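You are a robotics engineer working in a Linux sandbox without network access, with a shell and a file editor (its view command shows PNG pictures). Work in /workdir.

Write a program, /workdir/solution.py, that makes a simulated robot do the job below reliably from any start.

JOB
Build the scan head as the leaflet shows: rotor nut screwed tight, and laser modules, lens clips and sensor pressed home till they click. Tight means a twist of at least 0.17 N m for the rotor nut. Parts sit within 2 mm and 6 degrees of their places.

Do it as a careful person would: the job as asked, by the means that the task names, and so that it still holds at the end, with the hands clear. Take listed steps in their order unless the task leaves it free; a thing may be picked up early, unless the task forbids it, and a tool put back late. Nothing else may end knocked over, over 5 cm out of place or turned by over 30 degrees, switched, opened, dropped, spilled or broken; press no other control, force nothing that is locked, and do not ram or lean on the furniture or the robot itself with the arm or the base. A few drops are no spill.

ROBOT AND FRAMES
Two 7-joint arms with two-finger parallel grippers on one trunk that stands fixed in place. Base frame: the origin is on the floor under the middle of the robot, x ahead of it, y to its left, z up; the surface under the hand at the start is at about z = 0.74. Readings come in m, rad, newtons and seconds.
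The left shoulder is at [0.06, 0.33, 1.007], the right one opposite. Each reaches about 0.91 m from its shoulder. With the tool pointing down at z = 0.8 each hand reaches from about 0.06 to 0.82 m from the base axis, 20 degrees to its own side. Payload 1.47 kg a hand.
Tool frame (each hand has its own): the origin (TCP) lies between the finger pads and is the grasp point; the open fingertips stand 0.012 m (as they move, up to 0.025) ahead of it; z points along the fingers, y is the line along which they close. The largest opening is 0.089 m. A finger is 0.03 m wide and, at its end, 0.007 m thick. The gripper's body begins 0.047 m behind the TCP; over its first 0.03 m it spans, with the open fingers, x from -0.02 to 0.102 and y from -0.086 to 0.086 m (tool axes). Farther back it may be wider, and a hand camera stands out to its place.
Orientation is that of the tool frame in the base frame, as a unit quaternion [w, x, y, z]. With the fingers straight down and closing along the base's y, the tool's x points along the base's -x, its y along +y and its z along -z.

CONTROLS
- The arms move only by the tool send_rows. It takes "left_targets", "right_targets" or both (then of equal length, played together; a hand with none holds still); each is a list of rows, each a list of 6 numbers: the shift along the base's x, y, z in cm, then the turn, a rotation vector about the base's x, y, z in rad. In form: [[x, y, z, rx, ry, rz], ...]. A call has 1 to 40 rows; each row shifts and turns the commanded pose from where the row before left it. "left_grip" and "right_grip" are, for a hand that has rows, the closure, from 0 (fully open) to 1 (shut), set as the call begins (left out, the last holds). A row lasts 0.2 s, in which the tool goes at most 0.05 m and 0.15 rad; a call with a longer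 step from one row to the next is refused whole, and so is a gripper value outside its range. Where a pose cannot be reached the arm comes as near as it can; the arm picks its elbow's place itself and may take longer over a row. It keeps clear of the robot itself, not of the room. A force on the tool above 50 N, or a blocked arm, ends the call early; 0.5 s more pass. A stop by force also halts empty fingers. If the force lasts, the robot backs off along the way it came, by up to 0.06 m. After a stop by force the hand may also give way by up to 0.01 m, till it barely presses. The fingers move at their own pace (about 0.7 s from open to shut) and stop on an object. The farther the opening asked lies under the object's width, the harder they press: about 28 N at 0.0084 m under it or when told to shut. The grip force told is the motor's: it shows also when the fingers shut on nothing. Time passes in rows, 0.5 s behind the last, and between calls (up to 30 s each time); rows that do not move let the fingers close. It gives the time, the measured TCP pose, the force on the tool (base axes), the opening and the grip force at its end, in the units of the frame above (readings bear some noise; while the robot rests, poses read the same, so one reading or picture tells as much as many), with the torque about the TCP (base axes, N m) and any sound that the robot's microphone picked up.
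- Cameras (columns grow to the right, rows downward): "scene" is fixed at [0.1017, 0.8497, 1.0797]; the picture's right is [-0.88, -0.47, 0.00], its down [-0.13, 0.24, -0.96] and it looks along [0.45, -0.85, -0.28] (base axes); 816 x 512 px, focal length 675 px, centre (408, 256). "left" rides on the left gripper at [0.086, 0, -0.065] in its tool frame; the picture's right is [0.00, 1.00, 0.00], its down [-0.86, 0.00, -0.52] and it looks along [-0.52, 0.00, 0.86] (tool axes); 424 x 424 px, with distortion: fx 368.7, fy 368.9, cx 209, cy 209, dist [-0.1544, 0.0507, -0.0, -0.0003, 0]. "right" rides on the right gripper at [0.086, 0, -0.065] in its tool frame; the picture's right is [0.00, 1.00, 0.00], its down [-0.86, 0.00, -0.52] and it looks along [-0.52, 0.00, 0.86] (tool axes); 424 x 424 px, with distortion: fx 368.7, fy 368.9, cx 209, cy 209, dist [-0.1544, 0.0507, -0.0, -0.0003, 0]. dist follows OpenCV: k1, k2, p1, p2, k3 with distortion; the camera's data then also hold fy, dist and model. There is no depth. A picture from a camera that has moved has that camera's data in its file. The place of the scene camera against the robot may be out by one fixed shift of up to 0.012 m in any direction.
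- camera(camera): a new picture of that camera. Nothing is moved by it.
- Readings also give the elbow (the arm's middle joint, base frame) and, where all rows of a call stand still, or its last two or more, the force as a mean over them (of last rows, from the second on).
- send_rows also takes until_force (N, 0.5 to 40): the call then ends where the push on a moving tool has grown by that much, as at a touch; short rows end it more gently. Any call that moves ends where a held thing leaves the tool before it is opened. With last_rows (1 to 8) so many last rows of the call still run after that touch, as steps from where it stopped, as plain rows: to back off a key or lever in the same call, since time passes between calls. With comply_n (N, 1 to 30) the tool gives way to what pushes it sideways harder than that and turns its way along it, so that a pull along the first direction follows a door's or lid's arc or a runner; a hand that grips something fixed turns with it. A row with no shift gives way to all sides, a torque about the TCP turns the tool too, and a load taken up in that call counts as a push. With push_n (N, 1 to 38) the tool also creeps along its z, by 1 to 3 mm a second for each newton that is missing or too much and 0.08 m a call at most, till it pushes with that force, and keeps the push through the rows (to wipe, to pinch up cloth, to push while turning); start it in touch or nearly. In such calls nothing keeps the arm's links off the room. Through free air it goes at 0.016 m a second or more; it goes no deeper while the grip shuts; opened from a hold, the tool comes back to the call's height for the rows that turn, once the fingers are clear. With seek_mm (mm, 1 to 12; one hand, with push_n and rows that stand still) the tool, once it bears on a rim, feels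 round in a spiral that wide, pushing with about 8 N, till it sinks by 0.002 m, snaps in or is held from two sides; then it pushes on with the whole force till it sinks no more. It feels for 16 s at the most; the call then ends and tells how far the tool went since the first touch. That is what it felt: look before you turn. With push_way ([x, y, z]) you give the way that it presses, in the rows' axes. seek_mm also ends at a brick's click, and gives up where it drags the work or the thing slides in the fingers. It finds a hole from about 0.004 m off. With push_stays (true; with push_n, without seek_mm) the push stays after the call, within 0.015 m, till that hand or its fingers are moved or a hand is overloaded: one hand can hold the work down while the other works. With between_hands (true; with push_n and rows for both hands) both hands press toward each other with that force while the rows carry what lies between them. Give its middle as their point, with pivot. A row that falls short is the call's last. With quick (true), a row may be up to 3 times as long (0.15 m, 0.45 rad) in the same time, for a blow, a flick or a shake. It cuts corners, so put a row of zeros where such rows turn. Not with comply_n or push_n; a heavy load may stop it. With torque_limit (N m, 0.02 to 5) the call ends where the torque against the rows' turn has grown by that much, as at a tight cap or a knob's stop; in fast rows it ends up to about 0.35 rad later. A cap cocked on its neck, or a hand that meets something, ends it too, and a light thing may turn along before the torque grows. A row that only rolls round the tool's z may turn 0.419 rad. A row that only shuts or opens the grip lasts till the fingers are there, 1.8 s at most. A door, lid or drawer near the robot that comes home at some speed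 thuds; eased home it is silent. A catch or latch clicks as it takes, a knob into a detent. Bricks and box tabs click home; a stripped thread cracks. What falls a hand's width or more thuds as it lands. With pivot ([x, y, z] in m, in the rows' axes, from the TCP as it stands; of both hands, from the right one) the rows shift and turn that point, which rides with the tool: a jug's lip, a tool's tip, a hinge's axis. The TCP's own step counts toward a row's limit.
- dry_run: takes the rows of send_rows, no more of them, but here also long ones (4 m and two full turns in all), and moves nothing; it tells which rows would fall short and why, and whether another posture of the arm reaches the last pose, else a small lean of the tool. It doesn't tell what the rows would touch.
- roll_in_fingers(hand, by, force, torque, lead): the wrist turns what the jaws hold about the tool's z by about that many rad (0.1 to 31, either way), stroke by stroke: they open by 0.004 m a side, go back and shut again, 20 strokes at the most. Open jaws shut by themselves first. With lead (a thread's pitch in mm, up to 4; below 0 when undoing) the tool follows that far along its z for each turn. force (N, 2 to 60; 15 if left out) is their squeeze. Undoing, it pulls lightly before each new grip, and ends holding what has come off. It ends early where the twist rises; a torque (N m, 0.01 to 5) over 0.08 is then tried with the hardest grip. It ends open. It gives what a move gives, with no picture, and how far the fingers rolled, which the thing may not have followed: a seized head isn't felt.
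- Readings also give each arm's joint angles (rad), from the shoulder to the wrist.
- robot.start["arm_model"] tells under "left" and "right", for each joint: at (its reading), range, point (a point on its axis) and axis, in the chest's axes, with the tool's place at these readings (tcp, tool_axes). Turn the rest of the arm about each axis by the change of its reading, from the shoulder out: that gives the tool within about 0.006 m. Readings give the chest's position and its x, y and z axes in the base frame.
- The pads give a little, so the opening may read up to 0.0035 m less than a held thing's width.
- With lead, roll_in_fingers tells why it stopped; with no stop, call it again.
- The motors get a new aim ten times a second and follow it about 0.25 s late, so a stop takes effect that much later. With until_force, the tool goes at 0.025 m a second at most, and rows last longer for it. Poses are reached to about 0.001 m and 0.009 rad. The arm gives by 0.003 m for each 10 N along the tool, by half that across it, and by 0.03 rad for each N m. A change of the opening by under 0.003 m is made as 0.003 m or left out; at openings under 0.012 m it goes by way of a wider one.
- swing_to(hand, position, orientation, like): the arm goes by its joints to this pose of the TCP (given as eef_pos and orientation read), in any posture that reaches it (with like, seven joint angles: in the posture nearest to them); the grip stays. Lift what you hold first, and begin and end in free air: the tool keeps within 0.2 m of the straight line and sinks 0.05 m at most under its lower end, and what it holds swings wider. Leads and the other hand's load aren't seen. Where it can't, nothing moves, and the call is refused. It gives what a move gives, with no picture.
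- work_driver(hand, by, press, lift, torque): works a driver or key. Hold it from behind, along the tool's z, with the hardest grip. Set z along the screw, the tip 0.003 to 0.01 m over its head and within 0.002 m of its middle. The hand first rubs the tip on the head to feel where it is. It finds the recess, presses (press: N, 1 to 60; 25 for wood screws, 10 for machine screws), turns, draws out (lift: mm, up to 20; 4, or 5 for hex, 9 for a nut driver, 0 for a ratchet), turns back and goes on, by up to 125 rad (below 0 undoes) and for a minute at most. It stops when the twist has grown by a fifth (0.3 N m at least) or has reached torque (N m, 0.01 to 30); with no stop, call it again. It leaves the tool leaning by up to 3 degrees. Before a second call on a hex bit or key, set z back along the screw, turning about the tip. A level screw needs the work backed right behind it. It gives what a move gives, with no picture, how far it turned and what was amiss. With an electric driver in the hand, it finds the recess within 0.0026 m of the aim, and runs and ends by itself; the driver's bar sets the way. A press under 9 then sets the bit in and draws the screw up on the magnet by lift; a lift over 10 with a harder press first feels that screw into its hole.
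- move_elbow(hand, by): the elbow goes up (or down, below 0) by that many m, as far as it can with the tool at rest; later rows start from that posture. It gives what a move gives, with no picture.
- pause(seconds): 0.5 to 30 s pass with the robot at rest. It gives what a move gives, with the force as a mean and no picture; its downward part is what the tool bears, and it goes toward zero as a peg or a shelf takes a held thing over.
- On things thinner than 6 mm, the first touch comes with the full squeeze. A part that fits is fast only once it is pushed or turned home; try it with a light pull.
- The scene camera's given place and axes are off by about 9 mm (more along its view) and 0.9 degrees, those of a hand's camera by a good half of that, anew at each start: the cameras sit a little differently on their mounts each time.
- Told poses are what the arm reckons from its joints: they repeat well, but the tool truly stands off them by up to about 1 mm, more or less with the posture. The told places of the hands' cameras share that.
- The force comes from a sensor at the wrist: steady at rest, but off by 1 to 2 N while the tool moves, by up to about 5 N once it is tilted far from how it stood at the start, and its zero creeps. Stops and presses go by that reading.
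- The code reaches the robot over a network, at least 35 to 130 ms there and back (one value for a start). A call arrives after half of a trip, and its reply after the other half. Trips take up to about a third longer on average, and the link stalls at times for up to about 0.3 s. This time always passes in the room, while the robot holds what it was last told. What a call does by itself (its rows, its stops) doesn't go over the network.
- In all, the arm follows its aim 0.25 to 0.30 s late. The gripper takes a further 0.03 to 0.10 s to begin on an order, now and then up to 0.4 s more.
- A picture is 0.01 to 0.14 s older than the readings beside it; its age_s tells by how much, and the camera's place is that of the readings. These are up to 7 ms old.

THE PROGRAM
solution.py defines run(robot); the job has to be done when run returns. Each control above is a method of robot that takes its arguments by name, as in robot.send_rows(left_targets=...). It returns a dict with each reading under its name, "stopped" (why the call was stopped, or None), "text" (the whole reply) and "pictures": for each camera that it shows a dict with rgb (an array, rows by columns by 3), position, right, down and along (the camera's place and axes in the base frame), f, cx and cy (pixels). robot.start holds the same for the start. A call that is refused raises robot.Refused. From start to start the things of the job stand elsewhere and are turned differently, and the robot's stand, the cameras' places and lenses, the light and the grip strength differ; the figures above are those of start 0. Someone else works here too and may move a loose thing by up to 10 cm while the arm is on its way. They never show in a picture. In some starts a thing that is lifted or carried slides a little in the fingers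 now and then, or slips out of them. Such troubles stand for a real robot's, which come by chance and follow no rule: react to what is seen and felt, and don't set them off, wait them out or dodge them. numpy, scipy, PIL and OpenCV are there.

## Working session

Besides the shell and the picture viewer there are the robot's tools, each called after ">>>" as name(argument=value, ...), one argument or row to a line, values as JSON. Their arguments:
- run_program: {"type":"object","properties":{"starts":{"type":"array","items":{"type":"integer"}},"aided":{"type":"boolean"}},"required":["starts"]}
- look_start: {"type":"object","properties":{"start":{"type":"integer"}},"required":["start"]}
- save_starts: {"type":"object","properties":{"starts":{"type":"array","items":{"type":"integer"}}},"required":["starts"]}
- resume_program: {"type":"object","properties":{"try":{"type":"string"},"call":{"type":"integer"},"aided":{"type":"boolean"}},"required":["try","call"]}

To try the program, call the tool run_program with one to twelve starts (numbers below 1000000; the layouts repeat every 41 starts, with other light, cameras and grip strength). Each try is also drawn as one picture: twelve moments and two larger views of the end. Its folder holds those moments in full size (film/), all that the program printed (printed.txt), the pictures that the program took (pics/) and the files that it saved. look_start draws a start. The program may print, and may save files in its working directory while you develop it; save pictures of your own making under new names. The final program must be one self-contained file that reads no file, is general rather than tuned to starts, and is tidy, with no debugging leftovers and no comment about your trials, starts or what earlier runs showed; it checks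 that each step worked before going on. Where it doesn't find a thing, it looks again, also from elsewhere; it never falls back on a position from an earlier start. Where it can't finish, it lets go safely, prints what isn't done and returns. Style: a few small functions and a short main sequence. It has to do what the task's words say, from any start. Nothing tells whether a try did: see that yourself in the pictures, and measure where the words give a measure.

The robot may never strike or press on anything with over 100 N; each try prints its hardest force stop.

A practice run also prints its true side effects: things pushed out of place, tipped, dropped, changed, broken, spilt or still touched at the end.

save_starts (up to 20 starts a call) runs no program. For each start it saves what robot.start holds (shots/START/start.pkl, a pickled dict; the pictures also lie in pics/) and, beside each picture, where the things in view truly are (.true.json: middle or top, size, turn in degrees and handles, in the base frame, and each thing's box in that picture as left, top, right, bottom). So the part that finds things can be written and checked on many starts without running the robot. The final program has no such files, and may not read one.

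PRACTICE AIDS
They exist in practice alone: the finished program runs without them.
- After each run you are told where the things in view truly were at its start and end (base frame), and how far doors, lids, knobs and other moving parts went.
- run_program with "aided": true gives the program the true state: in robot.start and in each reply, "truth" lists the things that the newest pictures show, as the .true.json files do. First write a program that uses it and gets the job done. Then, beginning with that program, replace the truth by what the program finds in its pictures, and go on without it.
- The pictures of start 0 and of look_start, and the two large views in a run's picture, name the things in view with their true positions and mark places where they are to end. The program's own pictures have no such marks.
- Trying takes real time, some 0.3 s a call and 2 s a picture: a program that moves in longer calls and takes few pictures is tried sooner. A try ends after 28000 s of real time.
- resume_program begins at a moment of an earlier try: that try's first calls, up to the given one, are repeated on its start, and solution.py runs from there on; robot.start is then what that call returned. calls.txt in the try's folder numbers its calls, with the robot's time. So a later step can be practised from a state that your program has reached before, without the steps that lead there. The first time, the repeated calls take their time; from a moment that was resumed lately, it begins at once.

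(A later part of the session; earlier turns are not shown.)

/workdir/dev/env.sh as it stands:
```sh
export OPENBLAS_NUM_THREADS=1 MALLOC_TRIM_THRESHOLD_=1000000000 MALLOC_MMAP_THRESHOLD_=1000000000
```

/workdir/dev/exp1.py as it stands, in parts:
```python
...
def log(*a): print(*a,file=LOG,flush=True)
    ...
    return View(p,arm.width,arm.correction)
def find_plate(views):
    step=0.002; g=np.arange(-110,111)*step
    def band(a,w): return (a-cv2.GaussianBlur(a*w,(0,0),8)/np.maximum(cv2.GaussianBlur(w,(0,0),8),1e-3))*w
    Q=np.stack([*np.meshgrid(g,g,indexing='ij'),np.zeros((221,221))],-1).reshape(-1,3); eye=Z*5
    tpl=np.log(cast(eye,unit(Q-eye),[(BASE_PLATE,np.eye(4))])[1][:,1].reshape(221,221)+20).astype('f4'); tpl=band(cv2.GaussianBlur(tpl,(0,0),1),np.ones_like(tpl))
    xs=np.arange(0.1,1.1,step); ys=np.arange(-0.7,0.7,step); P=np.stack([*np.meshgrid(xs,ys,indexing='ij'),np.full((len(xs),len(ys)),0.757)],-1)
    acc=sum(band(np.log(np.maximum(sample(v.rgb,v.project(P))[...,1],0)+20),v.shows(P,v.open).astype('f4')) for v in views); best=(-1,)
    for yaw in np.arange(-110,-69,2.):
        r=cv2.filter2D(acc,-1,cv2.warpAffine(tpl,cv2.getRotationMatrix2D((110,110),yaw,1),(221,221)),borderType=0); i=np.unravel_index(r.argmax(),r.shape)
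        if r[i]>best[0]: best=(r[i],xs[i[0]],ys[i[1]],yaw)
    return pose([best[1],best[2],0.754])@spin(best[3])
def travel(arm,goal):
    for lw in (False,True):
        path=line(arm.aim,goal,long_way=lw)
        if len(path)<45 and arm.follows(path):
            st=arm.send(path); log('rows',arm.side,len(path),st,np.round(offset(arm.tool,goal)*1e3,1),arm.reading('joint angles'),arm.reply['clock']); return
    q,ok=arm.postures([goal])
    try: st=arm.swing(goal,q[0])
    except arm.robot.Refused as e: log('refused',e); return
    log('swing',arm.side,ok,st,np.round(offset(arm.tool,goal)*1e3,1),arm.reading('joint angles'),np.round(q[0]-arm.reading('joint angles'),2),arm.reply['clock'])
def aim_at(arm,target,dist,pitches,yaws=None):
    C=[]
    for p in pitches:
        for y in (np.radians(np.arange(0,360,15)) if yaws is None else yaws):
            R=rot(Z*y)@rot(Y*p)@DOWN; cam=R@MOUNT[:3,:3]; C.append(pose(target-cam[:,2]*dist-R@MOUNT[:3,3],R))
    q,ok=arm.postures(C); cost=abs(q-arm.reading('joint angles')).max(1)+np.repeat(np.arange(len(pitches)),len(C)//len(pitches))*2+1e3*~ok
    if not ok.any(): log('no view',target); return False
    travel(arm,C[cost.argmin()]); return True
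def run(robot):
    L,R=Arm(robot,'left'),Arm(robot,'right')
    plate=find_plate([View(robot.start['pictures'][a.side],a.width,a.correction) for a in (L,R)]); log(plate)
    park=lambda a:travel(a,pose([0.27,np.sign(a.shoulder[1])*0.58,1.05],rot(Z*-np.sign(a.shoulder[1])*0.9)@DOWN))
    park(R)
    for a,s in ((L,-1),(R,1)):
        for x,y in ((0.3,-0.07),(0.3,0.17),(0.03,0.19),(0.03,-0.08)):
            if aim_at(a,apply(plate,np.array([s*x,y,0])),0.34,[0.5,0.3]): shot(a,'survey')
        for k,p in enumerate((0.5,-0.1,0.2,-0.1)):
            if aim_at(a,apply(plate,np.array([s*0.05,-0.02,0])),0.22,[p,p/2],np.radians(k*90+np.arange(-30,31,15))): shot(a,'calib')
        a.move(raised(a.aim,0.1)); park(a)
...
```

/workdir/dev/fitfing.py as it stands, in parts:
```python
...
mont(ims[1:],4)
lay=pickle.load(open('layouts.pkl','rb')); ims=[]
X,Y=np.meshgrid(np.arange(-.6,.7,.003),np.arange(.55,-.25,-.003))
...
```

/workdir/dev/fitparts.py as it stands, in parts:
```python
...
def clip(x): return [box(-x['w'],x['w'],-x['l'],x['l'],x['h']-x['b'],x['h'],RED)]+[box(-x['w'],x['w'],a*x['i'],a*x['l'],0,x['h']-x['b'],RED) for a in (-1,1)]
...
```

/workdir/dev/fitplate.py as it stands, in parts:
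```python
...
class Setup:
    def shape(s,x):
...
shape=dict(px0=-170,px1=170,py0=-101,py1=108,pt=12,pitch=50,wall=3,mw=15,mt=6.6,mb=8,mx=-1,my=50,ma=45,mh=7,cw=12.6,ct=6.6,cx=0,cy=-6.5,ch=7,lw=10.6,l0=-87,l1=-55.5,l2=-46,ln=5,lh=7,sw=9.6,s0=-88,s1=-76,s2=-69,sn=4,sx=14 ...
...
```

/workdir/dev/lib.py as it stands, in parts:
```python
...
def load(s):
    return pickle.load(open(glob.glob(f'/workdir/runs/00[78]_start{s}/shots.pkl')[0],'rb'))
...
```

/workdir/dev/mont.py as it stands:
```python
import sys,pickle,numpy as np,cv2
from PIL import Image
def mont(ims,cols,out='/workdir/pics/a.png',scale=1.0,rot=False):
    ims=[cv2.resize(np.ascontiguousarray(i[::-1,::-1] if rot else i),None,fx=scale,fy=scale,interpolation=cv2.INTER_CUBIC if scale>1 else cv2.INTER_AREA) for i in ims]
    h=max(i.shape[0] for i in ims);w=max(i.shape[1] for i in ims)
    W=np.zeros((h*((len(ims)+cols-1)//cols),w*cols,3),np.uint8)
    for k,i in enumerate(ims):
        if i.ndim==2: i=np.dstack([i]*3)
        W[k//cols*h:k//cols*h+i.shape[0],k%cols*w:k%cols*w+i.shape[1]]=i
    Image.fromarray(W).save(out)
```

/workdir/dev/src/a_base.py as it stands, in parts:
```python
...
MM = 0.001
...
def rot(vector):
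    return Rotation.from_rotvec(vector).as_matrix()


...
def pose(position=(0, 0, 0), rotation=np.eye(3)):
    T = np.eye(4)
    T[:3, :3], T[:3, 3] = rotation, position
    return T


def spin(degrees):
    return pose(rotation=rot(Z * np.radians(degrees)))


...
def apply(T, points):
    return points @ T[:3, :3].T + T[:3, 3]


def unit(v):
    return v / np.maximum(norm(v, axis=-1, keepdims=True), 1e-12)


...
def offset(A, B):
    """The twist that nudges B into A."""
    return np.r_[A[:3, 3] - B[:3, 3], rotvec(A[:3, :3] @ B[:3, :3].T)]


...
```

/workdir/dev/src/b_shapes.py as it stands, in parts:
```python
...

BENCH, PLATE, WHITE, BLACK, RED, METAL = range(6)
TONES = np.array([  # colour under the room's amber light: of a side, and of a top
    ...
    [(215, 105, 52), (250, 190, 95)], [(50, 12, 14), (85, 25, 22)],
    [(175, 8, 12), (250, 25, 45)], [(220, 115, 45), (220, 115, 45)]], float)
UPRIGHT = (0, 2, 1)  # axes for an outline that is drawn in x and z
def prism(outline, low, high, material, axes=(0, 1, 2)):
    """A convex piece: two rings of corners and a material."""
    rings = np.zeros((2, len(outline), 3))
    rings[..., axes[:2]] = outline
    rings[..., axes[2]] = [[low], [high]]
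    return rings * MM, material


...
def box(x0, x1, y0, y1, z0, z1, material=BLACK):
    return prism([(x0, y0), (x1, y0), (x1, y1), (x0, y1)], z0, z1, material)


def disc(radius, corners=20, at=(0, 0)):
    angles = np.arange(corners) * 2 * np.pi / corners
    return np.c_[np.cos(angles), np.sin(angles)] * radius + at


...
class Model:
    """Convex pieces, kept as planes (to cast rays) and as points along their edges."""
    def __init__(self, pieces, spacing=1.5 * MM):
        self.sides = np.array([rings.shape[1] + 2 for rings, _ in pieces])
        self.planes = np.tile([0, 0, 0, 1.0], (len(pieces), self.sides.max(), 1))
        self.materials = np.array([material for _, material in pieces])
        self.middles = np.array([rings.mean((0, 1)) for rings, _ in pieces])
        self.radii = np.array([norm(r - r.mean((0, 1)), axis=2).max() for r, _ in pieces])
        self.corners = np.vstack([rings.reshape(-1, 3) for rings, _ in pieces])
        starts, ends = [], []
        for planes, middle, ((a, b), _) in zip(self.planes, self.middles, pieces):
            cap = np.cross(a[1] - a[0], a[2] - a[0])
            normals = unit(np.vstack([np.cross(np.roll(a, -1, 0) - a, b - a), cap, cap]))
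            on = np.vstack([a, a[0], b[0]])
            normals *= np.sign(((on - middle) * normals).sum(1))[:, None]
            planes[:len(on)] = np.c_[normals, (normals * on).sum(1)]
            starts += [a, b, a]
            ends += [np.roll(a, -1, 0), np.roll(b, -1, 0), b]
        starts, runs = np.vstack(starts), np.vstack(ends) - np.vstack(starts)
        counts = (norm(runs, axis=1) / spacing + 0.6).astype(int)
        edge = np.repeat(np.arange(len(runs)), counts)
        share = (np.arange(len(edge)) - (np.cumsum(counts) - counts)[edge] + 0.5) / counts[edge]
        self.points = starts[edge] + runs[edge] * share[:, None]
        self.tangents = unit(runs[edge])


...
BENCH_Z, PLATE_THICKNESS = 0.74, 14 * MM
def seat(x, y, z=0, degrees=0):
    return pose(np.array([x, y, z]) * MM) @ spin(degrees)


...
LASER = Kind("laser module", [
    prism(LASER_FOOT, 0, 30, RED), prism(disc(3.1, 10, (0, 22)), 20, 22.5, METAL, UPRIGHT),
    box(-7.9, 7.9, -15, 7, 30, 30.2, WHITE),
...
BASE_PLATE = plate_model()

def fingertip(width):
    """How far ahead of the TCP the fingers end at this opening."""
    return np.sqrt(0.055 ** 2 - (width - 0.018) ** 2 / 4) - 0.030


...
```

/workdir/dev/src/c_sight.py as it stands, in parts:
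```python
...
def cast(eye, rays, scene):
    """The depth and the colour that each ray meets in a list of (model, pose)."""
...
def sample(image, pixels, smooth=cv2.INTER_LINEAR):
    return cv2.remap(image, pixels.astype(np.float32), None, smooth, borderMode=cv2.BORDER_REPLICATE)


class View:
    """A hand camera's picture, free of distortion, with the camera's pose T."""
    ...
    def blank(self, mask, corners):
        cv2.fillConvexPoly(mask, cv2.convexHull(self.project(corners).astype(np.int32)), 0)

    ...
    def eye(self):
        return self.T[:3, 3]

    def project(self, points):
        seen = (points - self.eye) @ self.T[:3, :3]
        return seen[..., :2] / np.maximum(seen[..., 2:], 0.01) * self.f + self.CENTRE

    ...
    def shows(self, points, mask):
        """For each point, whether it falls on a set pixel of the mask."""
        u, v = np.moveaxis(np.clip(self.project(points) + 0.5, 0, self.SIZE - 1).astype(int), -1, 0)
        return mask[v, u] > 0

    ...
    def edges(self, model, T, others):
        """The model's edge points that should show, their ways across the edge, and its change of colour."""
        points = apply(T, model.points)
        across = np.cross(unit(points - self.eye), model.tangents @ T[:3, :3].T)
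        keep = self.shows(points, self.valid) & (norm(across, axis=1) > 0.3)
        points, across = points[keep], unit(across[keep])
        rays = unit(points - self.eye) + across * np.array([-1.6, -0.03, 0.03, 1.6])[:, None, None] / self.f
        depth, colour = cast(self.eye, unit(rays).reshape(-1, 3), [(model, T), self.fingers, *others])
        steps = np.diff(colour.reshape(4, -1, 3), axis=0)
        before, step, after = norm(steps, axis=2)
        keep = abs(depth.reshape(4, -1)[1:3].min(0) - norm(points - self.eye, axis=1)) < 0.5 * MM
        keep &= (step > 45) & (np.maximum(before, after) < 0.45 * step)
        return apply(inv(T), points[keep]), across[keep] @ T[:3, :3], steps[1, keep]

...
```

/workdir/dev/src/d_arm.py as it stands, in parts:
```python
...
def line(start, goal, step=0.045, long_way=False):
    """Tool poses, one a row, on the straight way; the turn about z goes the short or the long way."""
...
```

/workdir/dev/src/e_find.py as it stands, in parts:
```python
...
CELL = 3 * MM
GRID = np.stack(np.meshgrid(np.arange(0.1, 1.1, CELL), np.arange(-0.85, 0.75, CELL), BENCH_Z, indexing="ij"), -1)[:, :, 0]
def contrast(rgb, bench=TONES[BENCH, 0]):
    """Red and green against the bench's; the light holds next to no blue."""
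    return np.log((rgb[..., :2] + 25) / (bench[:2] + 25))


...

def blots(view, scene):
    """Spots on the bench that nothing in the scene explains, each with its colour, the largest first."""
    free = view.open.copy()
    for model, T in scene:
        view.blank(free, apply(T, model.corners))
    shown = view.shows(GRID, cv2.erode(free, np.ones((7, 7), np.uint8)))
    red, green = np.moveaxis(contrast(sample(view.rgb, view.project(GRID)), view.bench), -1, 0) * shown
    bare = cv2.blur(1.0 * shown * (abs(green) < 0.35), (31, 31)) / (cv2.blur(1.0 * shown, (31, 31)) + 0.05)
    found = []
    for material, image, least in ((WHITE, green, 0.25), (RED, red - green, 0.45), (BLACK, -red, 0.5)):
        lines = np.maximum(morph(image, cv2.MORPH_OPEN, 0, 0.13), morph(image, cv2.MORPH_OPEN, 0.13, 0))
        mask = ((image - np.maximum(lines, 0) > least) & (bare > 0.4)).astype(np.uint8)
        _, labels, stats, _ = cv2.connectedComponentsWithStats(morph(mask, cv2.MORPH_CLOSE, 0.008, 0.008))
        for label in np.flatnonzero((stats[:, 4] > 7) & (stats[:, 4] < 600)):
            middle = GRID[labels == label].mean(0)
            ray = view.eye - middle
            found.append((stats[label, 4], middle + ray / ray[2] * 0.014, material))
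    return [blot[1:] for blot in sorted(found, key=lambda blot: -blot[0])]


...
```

View /workdir/pics/a.png

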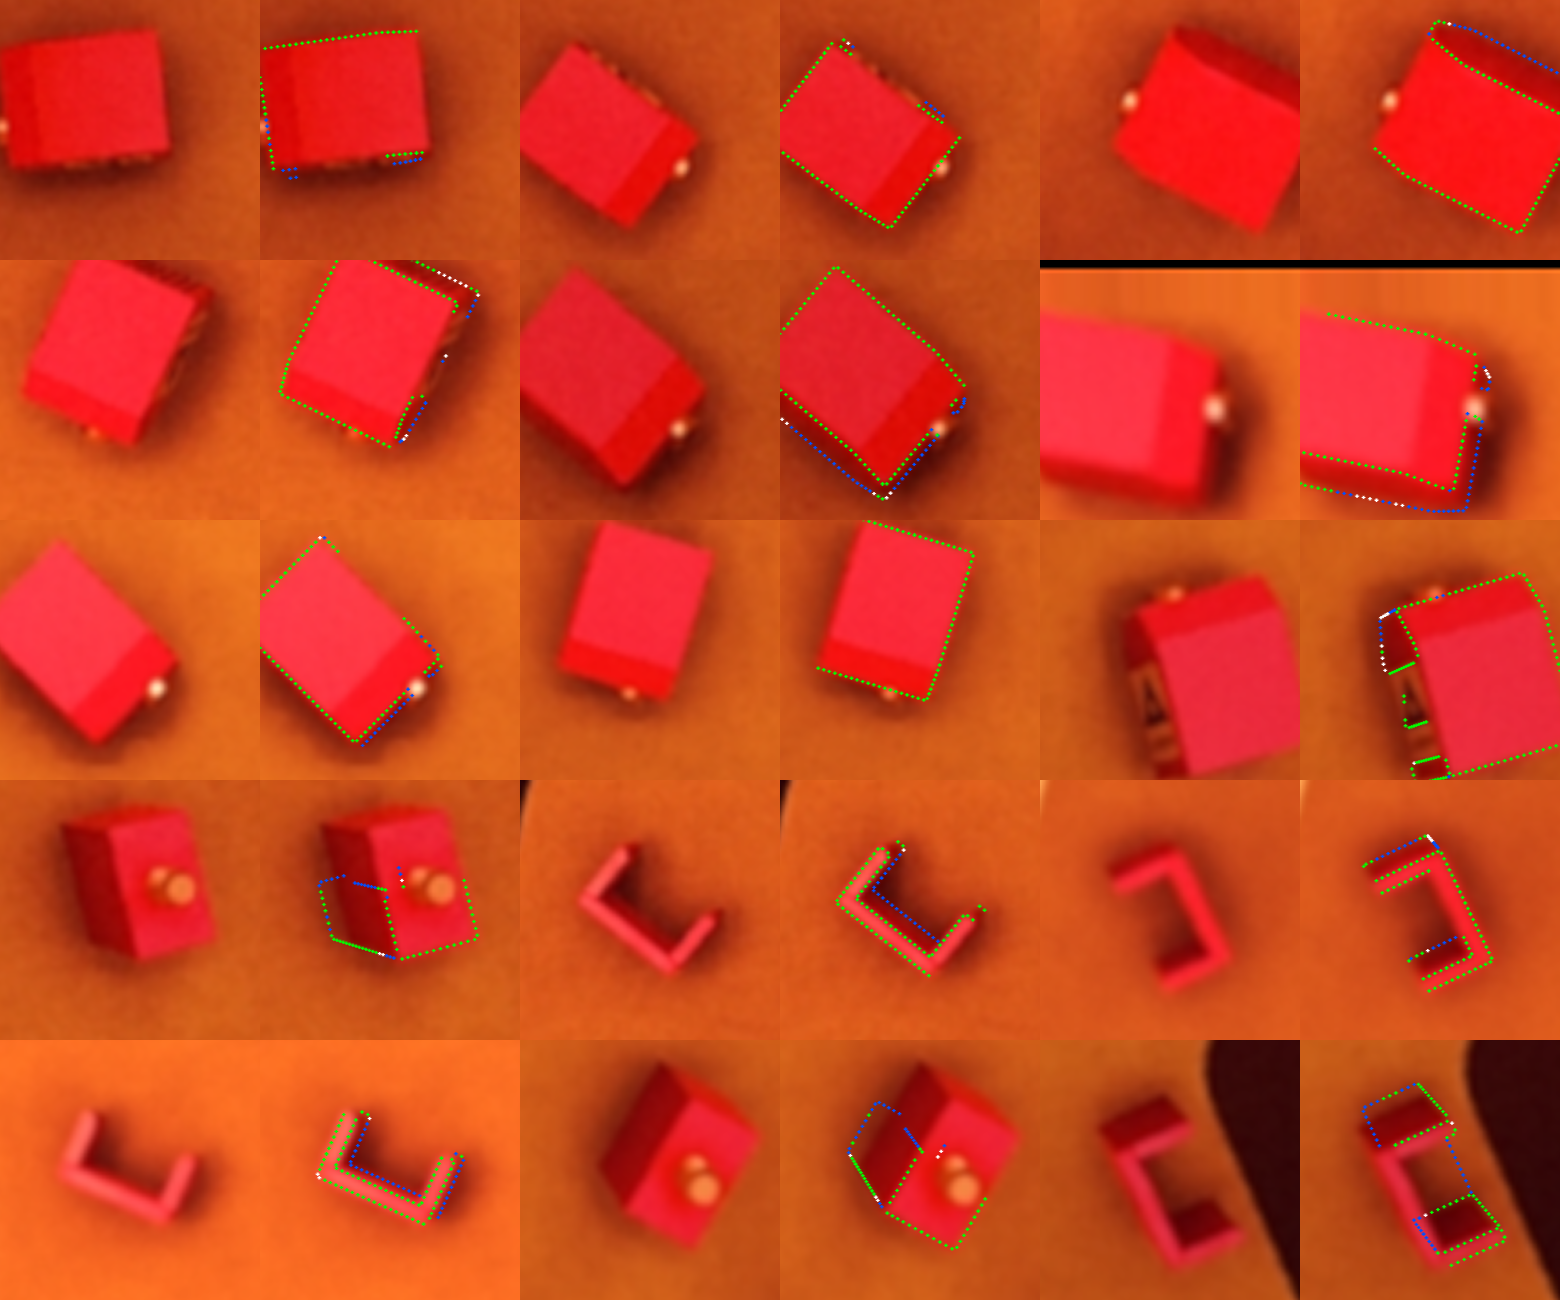

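```bash
cd /workdir/dev; . ./env.sh; cat > t6.py <<'E'
exec(open('lib.py').read())
cal=pickle.load(open('cal.pkl','rb'))
xs=np.arange(-0.65,0.70,0.001); ys=np.arange(0.45,-0.3,-0.001); Q=np.stack([*np.meshgrid(xs,ys),np.full((len(ys),len(xs)),-0.014)],-1)
acc=[]
for s in range(12):
    _,S=load(s); a=np.zeros(Q.shape,'f4'); w=np.zeros(Q.shape[:2],'f4')
    for p in S:
        if p['tag']!='survey': continue
        C,P=cal[s,p['hand']]; v=View(p,p['width'],C); W=apply(P,Q); m=v.shows(W,v.open); a+=sample(v.rgb,v.project(W))*m[...,None]/v.bench.astype('f4')*[200,85,25]; w+=m
    acc.append((a/np.maximum(w,1)[...,None],w>0))
im=sum(a for a,_ in acc)/np.maximum(sum(w*1.0 for _,w in acc),1)[...,None]
im=np.clip(im,0,255).astype('u1')
for x in np.arange(-0.6,0.7,0.1): u=int(round((x+0.65)*1000)); cv2.line(im,(u,0),(u,750),(0,255,255),1); cv2.putText(im,f'{x:.1f}',(u+2,740),0,0.5,(255,255,255))
for y in np.arange(-0.2,0.45,0.1): u=int(round((0.45-y)*1000)); cv2.line(im,(0,u),(1350,u),(0,255,255),1); cv2.putText(im,f'{y:.1f}',(2,u-2),0,0.5,(255,255,255))
L=pickle.load(open('layouts.pkl','rb'))
for s,(P,tr) in L.items():
    for t in tr:
        q=apply(inv(P),np.array(t['centre'])); cv2.circle(im,(int((q[0]+0.65)*1000),int((0.45-q[1])*1000)),2,(0,0,255),-1)
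mont([im],1)
E
python t6.py
```

```text
(no output)
```

View /workdir/pics/a.png

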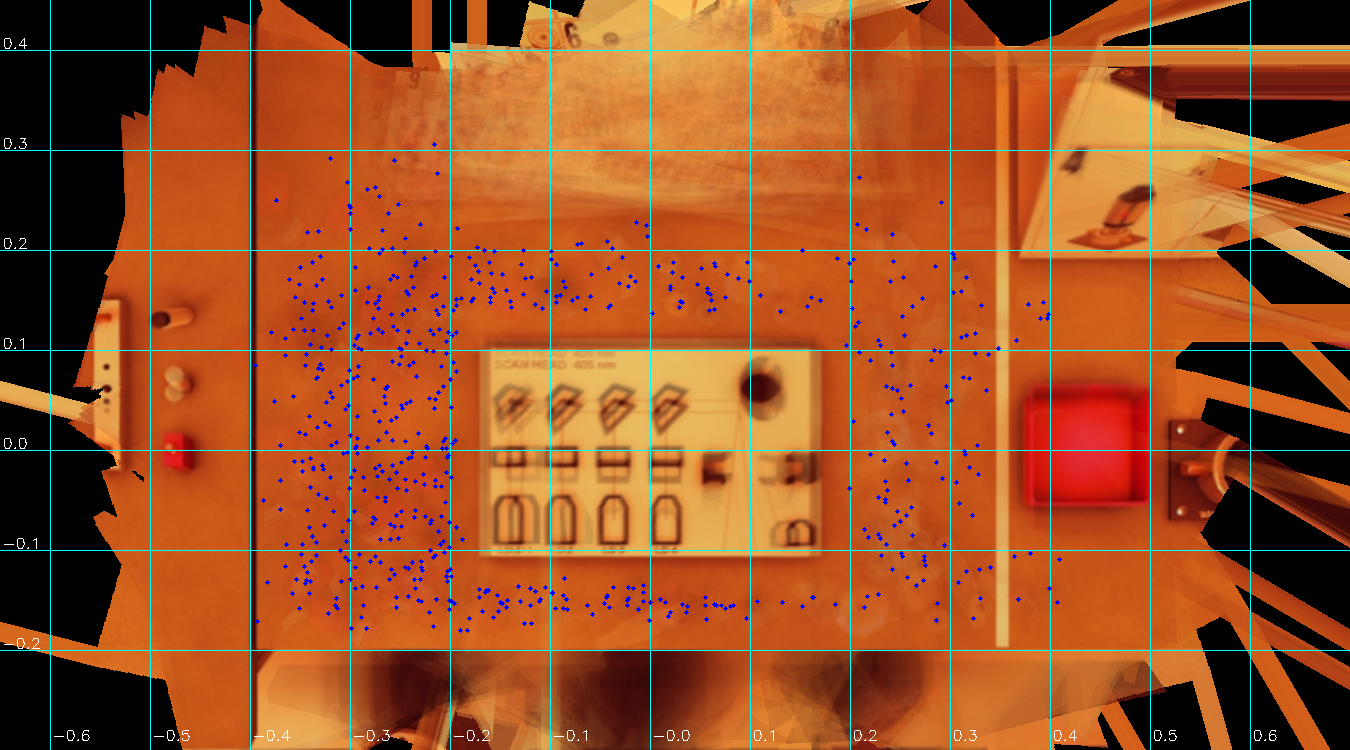

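```bash
cd /workdir
cd dev; . ./env.sh; python - <<'E'
import pickle,numpy as np
np.set_printoptions(precision=4,suppress=True,linewidth=160)
for s in (0,7):
  st=pickle.load(open(f'/workdir/shots/{s}/start.pkl','rb'))
  for side in ('left','right')[:2-(s>0)]:
    m=st['arm_model'][side]; P=np.array(m['point']); A=np.array(m['axis'])
    if s==0 and side=='left': print(np.c_[m['at'],m['range'],P,A]); print(m['tcp'],m['tool_axes'])
    def dist(i,j): n=np.cross(A[i],A[j]); return abs((P[j]-P[i])@n)/np.linalg.norm(n)
    print(side,[round(dist(i,i+1),4) for i in range(6)],np.linalg.norm(np.diff(np.vstack([P,m['tcp']]),axis=0),axis=1), st['chest position'],P[0])
E
```

```text
[[-1.5293 -3.0543  3.0543  0.06    0.33    0.      0.      0.     -1.    ]
 [-0.3723 -2.0246  2.0595  0.06    0.33    0.     -0.9991  0.0416  0.    ]
 [ 1.165  -3.0543  3.0543  0.0556  0.2235  0.2729  0.0151  0.3634 -0.9315]
 [ 1.8663 -0.0524  3.1591  0.1046  0.2408  0.2805 -0.3589  0.8715  0.3342]
 [ 0.3438 -3.0543  3.0543  0.4318  0.3654  0.3069 -0.8972 -0.4208  0.1339]
 [ 1.4364 -1.6581  3.1067  0.4318  0.3654  0.3069 -0.4246  0.9054  0.0002]
 [ 2.703  -3.0543  3.0543  0.5006  0.3977  0.2099  0.     -0.0002  1.    ]]
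[0.5006, 0.3977, 0.0601] [[-1.0, 0.0002, 0.0], [0.0002, 1.0, 0.0002], [0.0, 0.0002, -1.0]]
left [np.float64(0.0), np.float64(0.0), np.float64(0.0525), np.float64(0.0775), np.float64(0.0), np.float64(0.076)] [0.     0.293  0.0525 0.3511 0.     0.1232 0.1498] [-0.0001, 0.0001, 1.007] [0.06 0.33 0.  ]
right [np.float64(0.0), np.float64(0.0), np.float64(0.0525), np.float64(0.0775), np.float64(0.0), np.float64(0.076)] [0.     0.293  0.0525 0.3512 0.     0.1232 0.1498] [-0.0001, 0.0001, 1.007] [ 0.06 -0.33  0.  ]
left [np.float64(0.0), np.float64(0.0), np.float64(0.0525), np.float64(0.0776), np.float64(0.0), np.float64(0.0761)] [0.     0.293  0.0525 0.3512 0.     0.1233 0.1498] [0.0001, -0.0, 1.007] [0.06 0.33 0.  ]
```

```bash
cd /workdir; python - <<'E'
s=open('/workdir/dev/src/b_shapes.py').read()
s=s.replace("BENCH, PLATE, WHITE, BLACK, RED, METAL = range(6)","BENCH, PLATE, WHITE, BLACK, RED, METAL, BRASS = range(7)")
s=s.replace("[(220, 115, 45), (220, 115, 45)]], float)","[(220, 115, 45), (220, 115, 45)],\n    [(200, 100, 35), (255, 180, 110)]], float)")
s=s.replace("prism(disc(3.1, 10, (0, 22)), 20, 22.5, METAL, UPRIGHT)","prism(disc(3, 6, (0, 22)) , 20, 22.5, BRASS, UPRIGHT)".replace("disc(3, 6, (0, 22)) ","disc(3.1, 8) @ rot(Z * np.pi / 8)[:2, :2] + (0, 22)"))
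s=s.replace('''

def fingertip''','''

def leaning_card(x0, x1, y):
    """The room that a leaflet on its stand takes, in slices, from its lower edge back."""
    return [box(x0, x1, y + d, y + d + 20, -14, min(1.75 * d + 25, 280)) for d in range(0, 200, 20)]


LEAFLET = Model(leaning_card(-230, 230, 0), 1)
FURNITURE = Model([  # what stands fixed round the plate: a tray, a rig, another leaflet, the next table's work
    box(368, 492, -62, 62, -14, 22), box(512, 800, -100, 100, -14, 250), *leaning_card(365, 800, 190),
    box(-540, -460, -40, 170, -14, 50), box(-800, -540, -200, 400, -14, 200)], 1)


def fingertip''')
open('/workdir/dev/src/b_shapes.py','w').write(s)
s=open('/workdir/dev/src/c_sight.py').read()
s=s.replace("keep = self.shows(points, self.valid) & (norm(across, axis=1) > 0.3)","keep = self.shows(points, self.valid) & (norm(across, axis=1) > 0.3) & (points[:, 2] > BENCH_Z + 2 * MM)")
open('/workdir/dev/src/c_sight.py','w').write(s)
s=open('/workdir/dev/src/e_find.py').read()
s=s.replace('''        view.blank(free, apply(T, model.corners))
''','''        for corners in model.hulls:
            view.blank(free, apply(T, corners))
''')
s=s.replace('''def blots(''','''def find_plate(views):
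    """The plate's rough pose, by matching its picture from above; None if it doesn't show."""
    def pattern(green, shown):
        logs = np.log(green + 20) * shown
        return np.float32(logs - shown * cv2.GaussianBlur(logs, (0, 0), 5) / (cv2.GaussianBlur(shown, (0, 0), 5) + 1e-3))

    span, top = np.arange(-70, 71) * CELL, GRID + Z * PLATE_THICKNESS
    seen = sum(pattern(sample(v.rgb, v.project(top))[..., 1], 1.0 * v.shows(top, v.open)) for v in views)
    rays = unit(np.stack(np.meshgrid(span, span, -5, indexing="ij"), -1).reshape(-1, 3))
    green = cast(5 * Z, rays, [(BASE_PLATE, np.eye(4))])[1][:, 1].reshape(len(span), -1)
    drawn, tries = pattern(cv2.GaussianBlur(green, (0, 0), 0.7), np.ones_like(green)), []
    for degrees in np.arange(-120.0, -59, 2):
        turned = cv2.warpAffine(drawn, cv2.getRotationMatrix2D((70, 70), degrees, 1), drawn.shape)
        scores = cv2.filter2D(seen, -1, turned, borderType=cv2.BORDER_CONSTANT)
        tries.append((scores.max(), pose(top.reshape(-1, 3)[scores.argmax()]) @ spin(degrees)))
    return max(tries, key=lambda t: t[0])[1]


def find_leaflet(views, plate):
    """The pose of the leaflet's stand behind the plate: where a pale sheet is paler than its surround."""
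    slope = np.array([0, 0.5, 0.866])
    inside, outside = (np.array(
        [X * x + slope * gap for gap in gaps for x in np.linspace(-0.21, 0.21, 15)]
        + [X * side * (0.225 - gap) + slope * up for gap in gaps for side in (-1, 1) for up in np.linspace(0.02, 0.2, 8)])
        for gaps in ((0.006, 0.012), (-0.004, -0.010)))
    poses = np.array([plate @ seat(x, y, 0, degrees) for x in range(-90, 91, 5)
                      for y in range(220, 320, 4) for degrees in np.arange(-15, 16, 1.5)])
    scores = 0
    for view in views:
        pale = np.clip(contrast(view.rgb, view.bench)[..., 1] / 0.4, 0, 1).astype(np.float32)
        a, b = ((poses[:, :3, :3] @ (points - Z * PLATE_THICKNESS).T + poses[:, :3, 3:]).transpose(0, 2, 1)
                for points in (inside, outside))
        shown = view.shows(a, view.open) & view.shows(b, view.open)
        scores += ((sample(pale, view.project(a)) - sample(pale, view.project(b))) * shown).sum(1)
    return poses[scores.argmax()]


def blots(''')
s=s.replace("return max(tries","return max(tries").replace("; None if it doesn't show.",".")
open('/workdir/dev/src/e_find.py','w').write(s)
s=open('/workdir/dev/src/b_shapes.py').read()
s=s.replace('''        self.corners = np.vstack([rings.reshape(-1, 3) for rings, _ in pieces])
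''','''        self.hulls = [rings.reshape(-1, 3) for rings, _ in pieces]
        self.corners = np.vstack(self.hulls)
''')
open('/workdir/dev/src/b_shapes.py','w').write(s)
E
cd dev; . ./env.sh; cat > t6.py <<'E'
exec(open('lib.py').read())
cal=pickle.load(open('cal.pkl','rb')); ims=[]
for s in range(12):
    _,S=load(s); V=[View(p,p['width'],cal[s,p['hand']][0]) for p in S if p['tag']=='survey']; P=cal[s,'left'][1]
    t=time.time(); L=find_leaflet([V[i] for i in (1,2,5,6)],P); t=time.time()-t; print(s,offset(inv(P)@L,np.eye(4))[[0,1,5]]*[1e3,1e3,57.3],round(t,1),end=' | ')
    cal[s,'leaflet']=L
    for i in (1,5):
        v=V[i]; im=np.clip(v.rgb,0,255).astype('u1'); sl=np.array([0,.5,.866]); Q=apply(L,np.array([[-.225,0,0]+sl*.12,[-.225,0,0],[.225,0,0],[.225,0,0]+sl*.12])-Z*.014)
        cv2.polylines(im,[v.project(Q).astype('i4')],False,(0,255,255),1); ims.append(im)
pickle.dump(cal,open('cal.pkl','wb'))
mont(ims,6,scale=0.55)
L=pickle.load(open('layouts.pkl','rb')); E=[]
for s in range(0,40):
    st=pickle.load(open(f'../shots/{s}/start.pkl','rb')); t=time.time(); P=find_plate([View(st['pictures'][h],0.0888,np.eye(4)) for h in ('left','right')]); E.append(offset(P,L[s][0])[[0,1,5]]*[1e3,1e3,57.3])
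print(abs(np.array(E)).max(0),time.time()-t)
E
python t6.py
```

```text
0 [ 65. 248.  -0.] 4.1 | 1 [  5.  268.   -4.5] 3.1 | 2 [ 65.  256.    1.5] 3.0 | 3 [  5. 244.   6.] 2.6 | 4 [ 20. 244. -12.] 2.5 | 5 [-75. 252.  -9.] 3.1 | 6 [-90. 256.  -0.] 2.6 | 7 [ 85.  244.    4.5] 2.5 | 8 [ 20. 236.   3.] 2.5 | 9 [-40.  256.   -7.5] 2.7 | 10 [-40. 260.   3.] 2.6 | 11 [-55. 244.  -3.] 2.6 | [5. 4. 1.] 1.8530309200286865
```

View /workdir/pics/a.png

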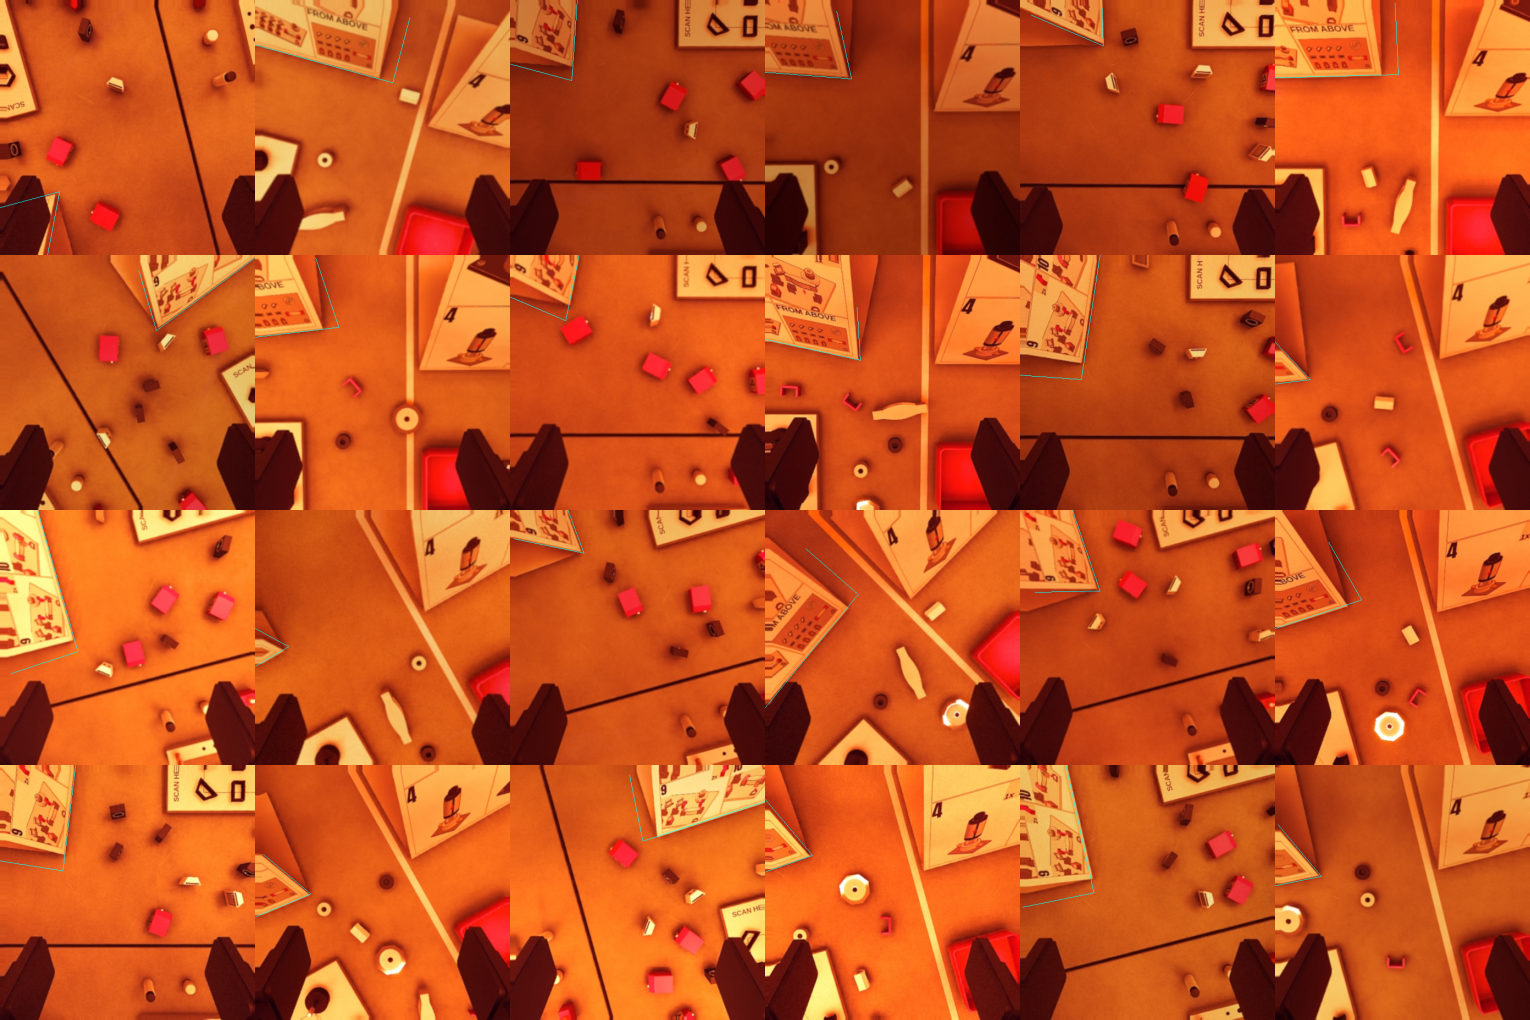

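```bash
cd /workdir/dev; . ./env.sh; cat > t6.py <<'E'
exec(open('lib.py').read())
from scipy.optimize import minimize
cal=pickle.load(open('cal.pkl','rb'))
for s in (1,2,4,5,9,10):
    _,S=load(s); V=[View(p,p['width'],cal[s,p['hand']][0]) for p in S if p['tag']=='survey']; V=[V[i] for i in (1,2,5,6)]; P=cal[s,'left'][1]; L=cal[s,'leaflet']
    pale=[cv2.GaussianBlur(np.clip(contrast(v.rgb,v.bench)[...,1]/0.4,0,1).astype('f4'),(0,0),2.5) for v in V]
    def f(x):
        T=L@seat(x[0],x[1],0,x[2]/4); w=0.215+x[3]*MM; a=np.radians(60+x[5]/2); sl=np.array([0,np.cos(a),np.sin(a)]); sc=0
        pts=[apply(T,np.array([X*q+sl*g for q in np.linspace(-.2,.2,60)]+[X*sd*(w-g)+sl*u for sd in (-1,1) for u in np.linspace(.02,.2,30)])+Z*(x[4]*MM-.014))[None] for g in (.003,-.003)]
        for v,p in zip(V,pale): sc+=((sample(p,v.project(pts[0]))-sample(p,v.project(pts[1])))*v.shows(pts[0],v.open)*v.shows(pts[1],v.open)).sum()
        return -sc
    r=min((minimize(f,[dx,0,0,0,0,0],method='Nelder-Mead',options=dict(initial_simplex=np.vstack([np.zeros(6),np.eye(6)*5])+[dx,0,0,0,0,0],maxfev=900)) for dx in (-10,10)),key=lambda r:r.fun); print(s,r.x,round(r.fun))
E
python t6.py
```

```text
1 [ 8.66  0.86  1.42 -4.63  2.26 -1.02] -108
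2 [-9.42 -0.58  0.3  -1.13  0.99  3.52] -99
4 [10.53 -0.79  1.92 -3.88  2.57  2.59] -108
5 [13.64  2.04 -0.64 -4.63  4.36 -1.91] -110
9 [13.22 -1.05  0.53 -4.56  9.17 -4.47] -109
10 [10.95 -0.5   0.58 -4.44  3.41  1.65] -115
```

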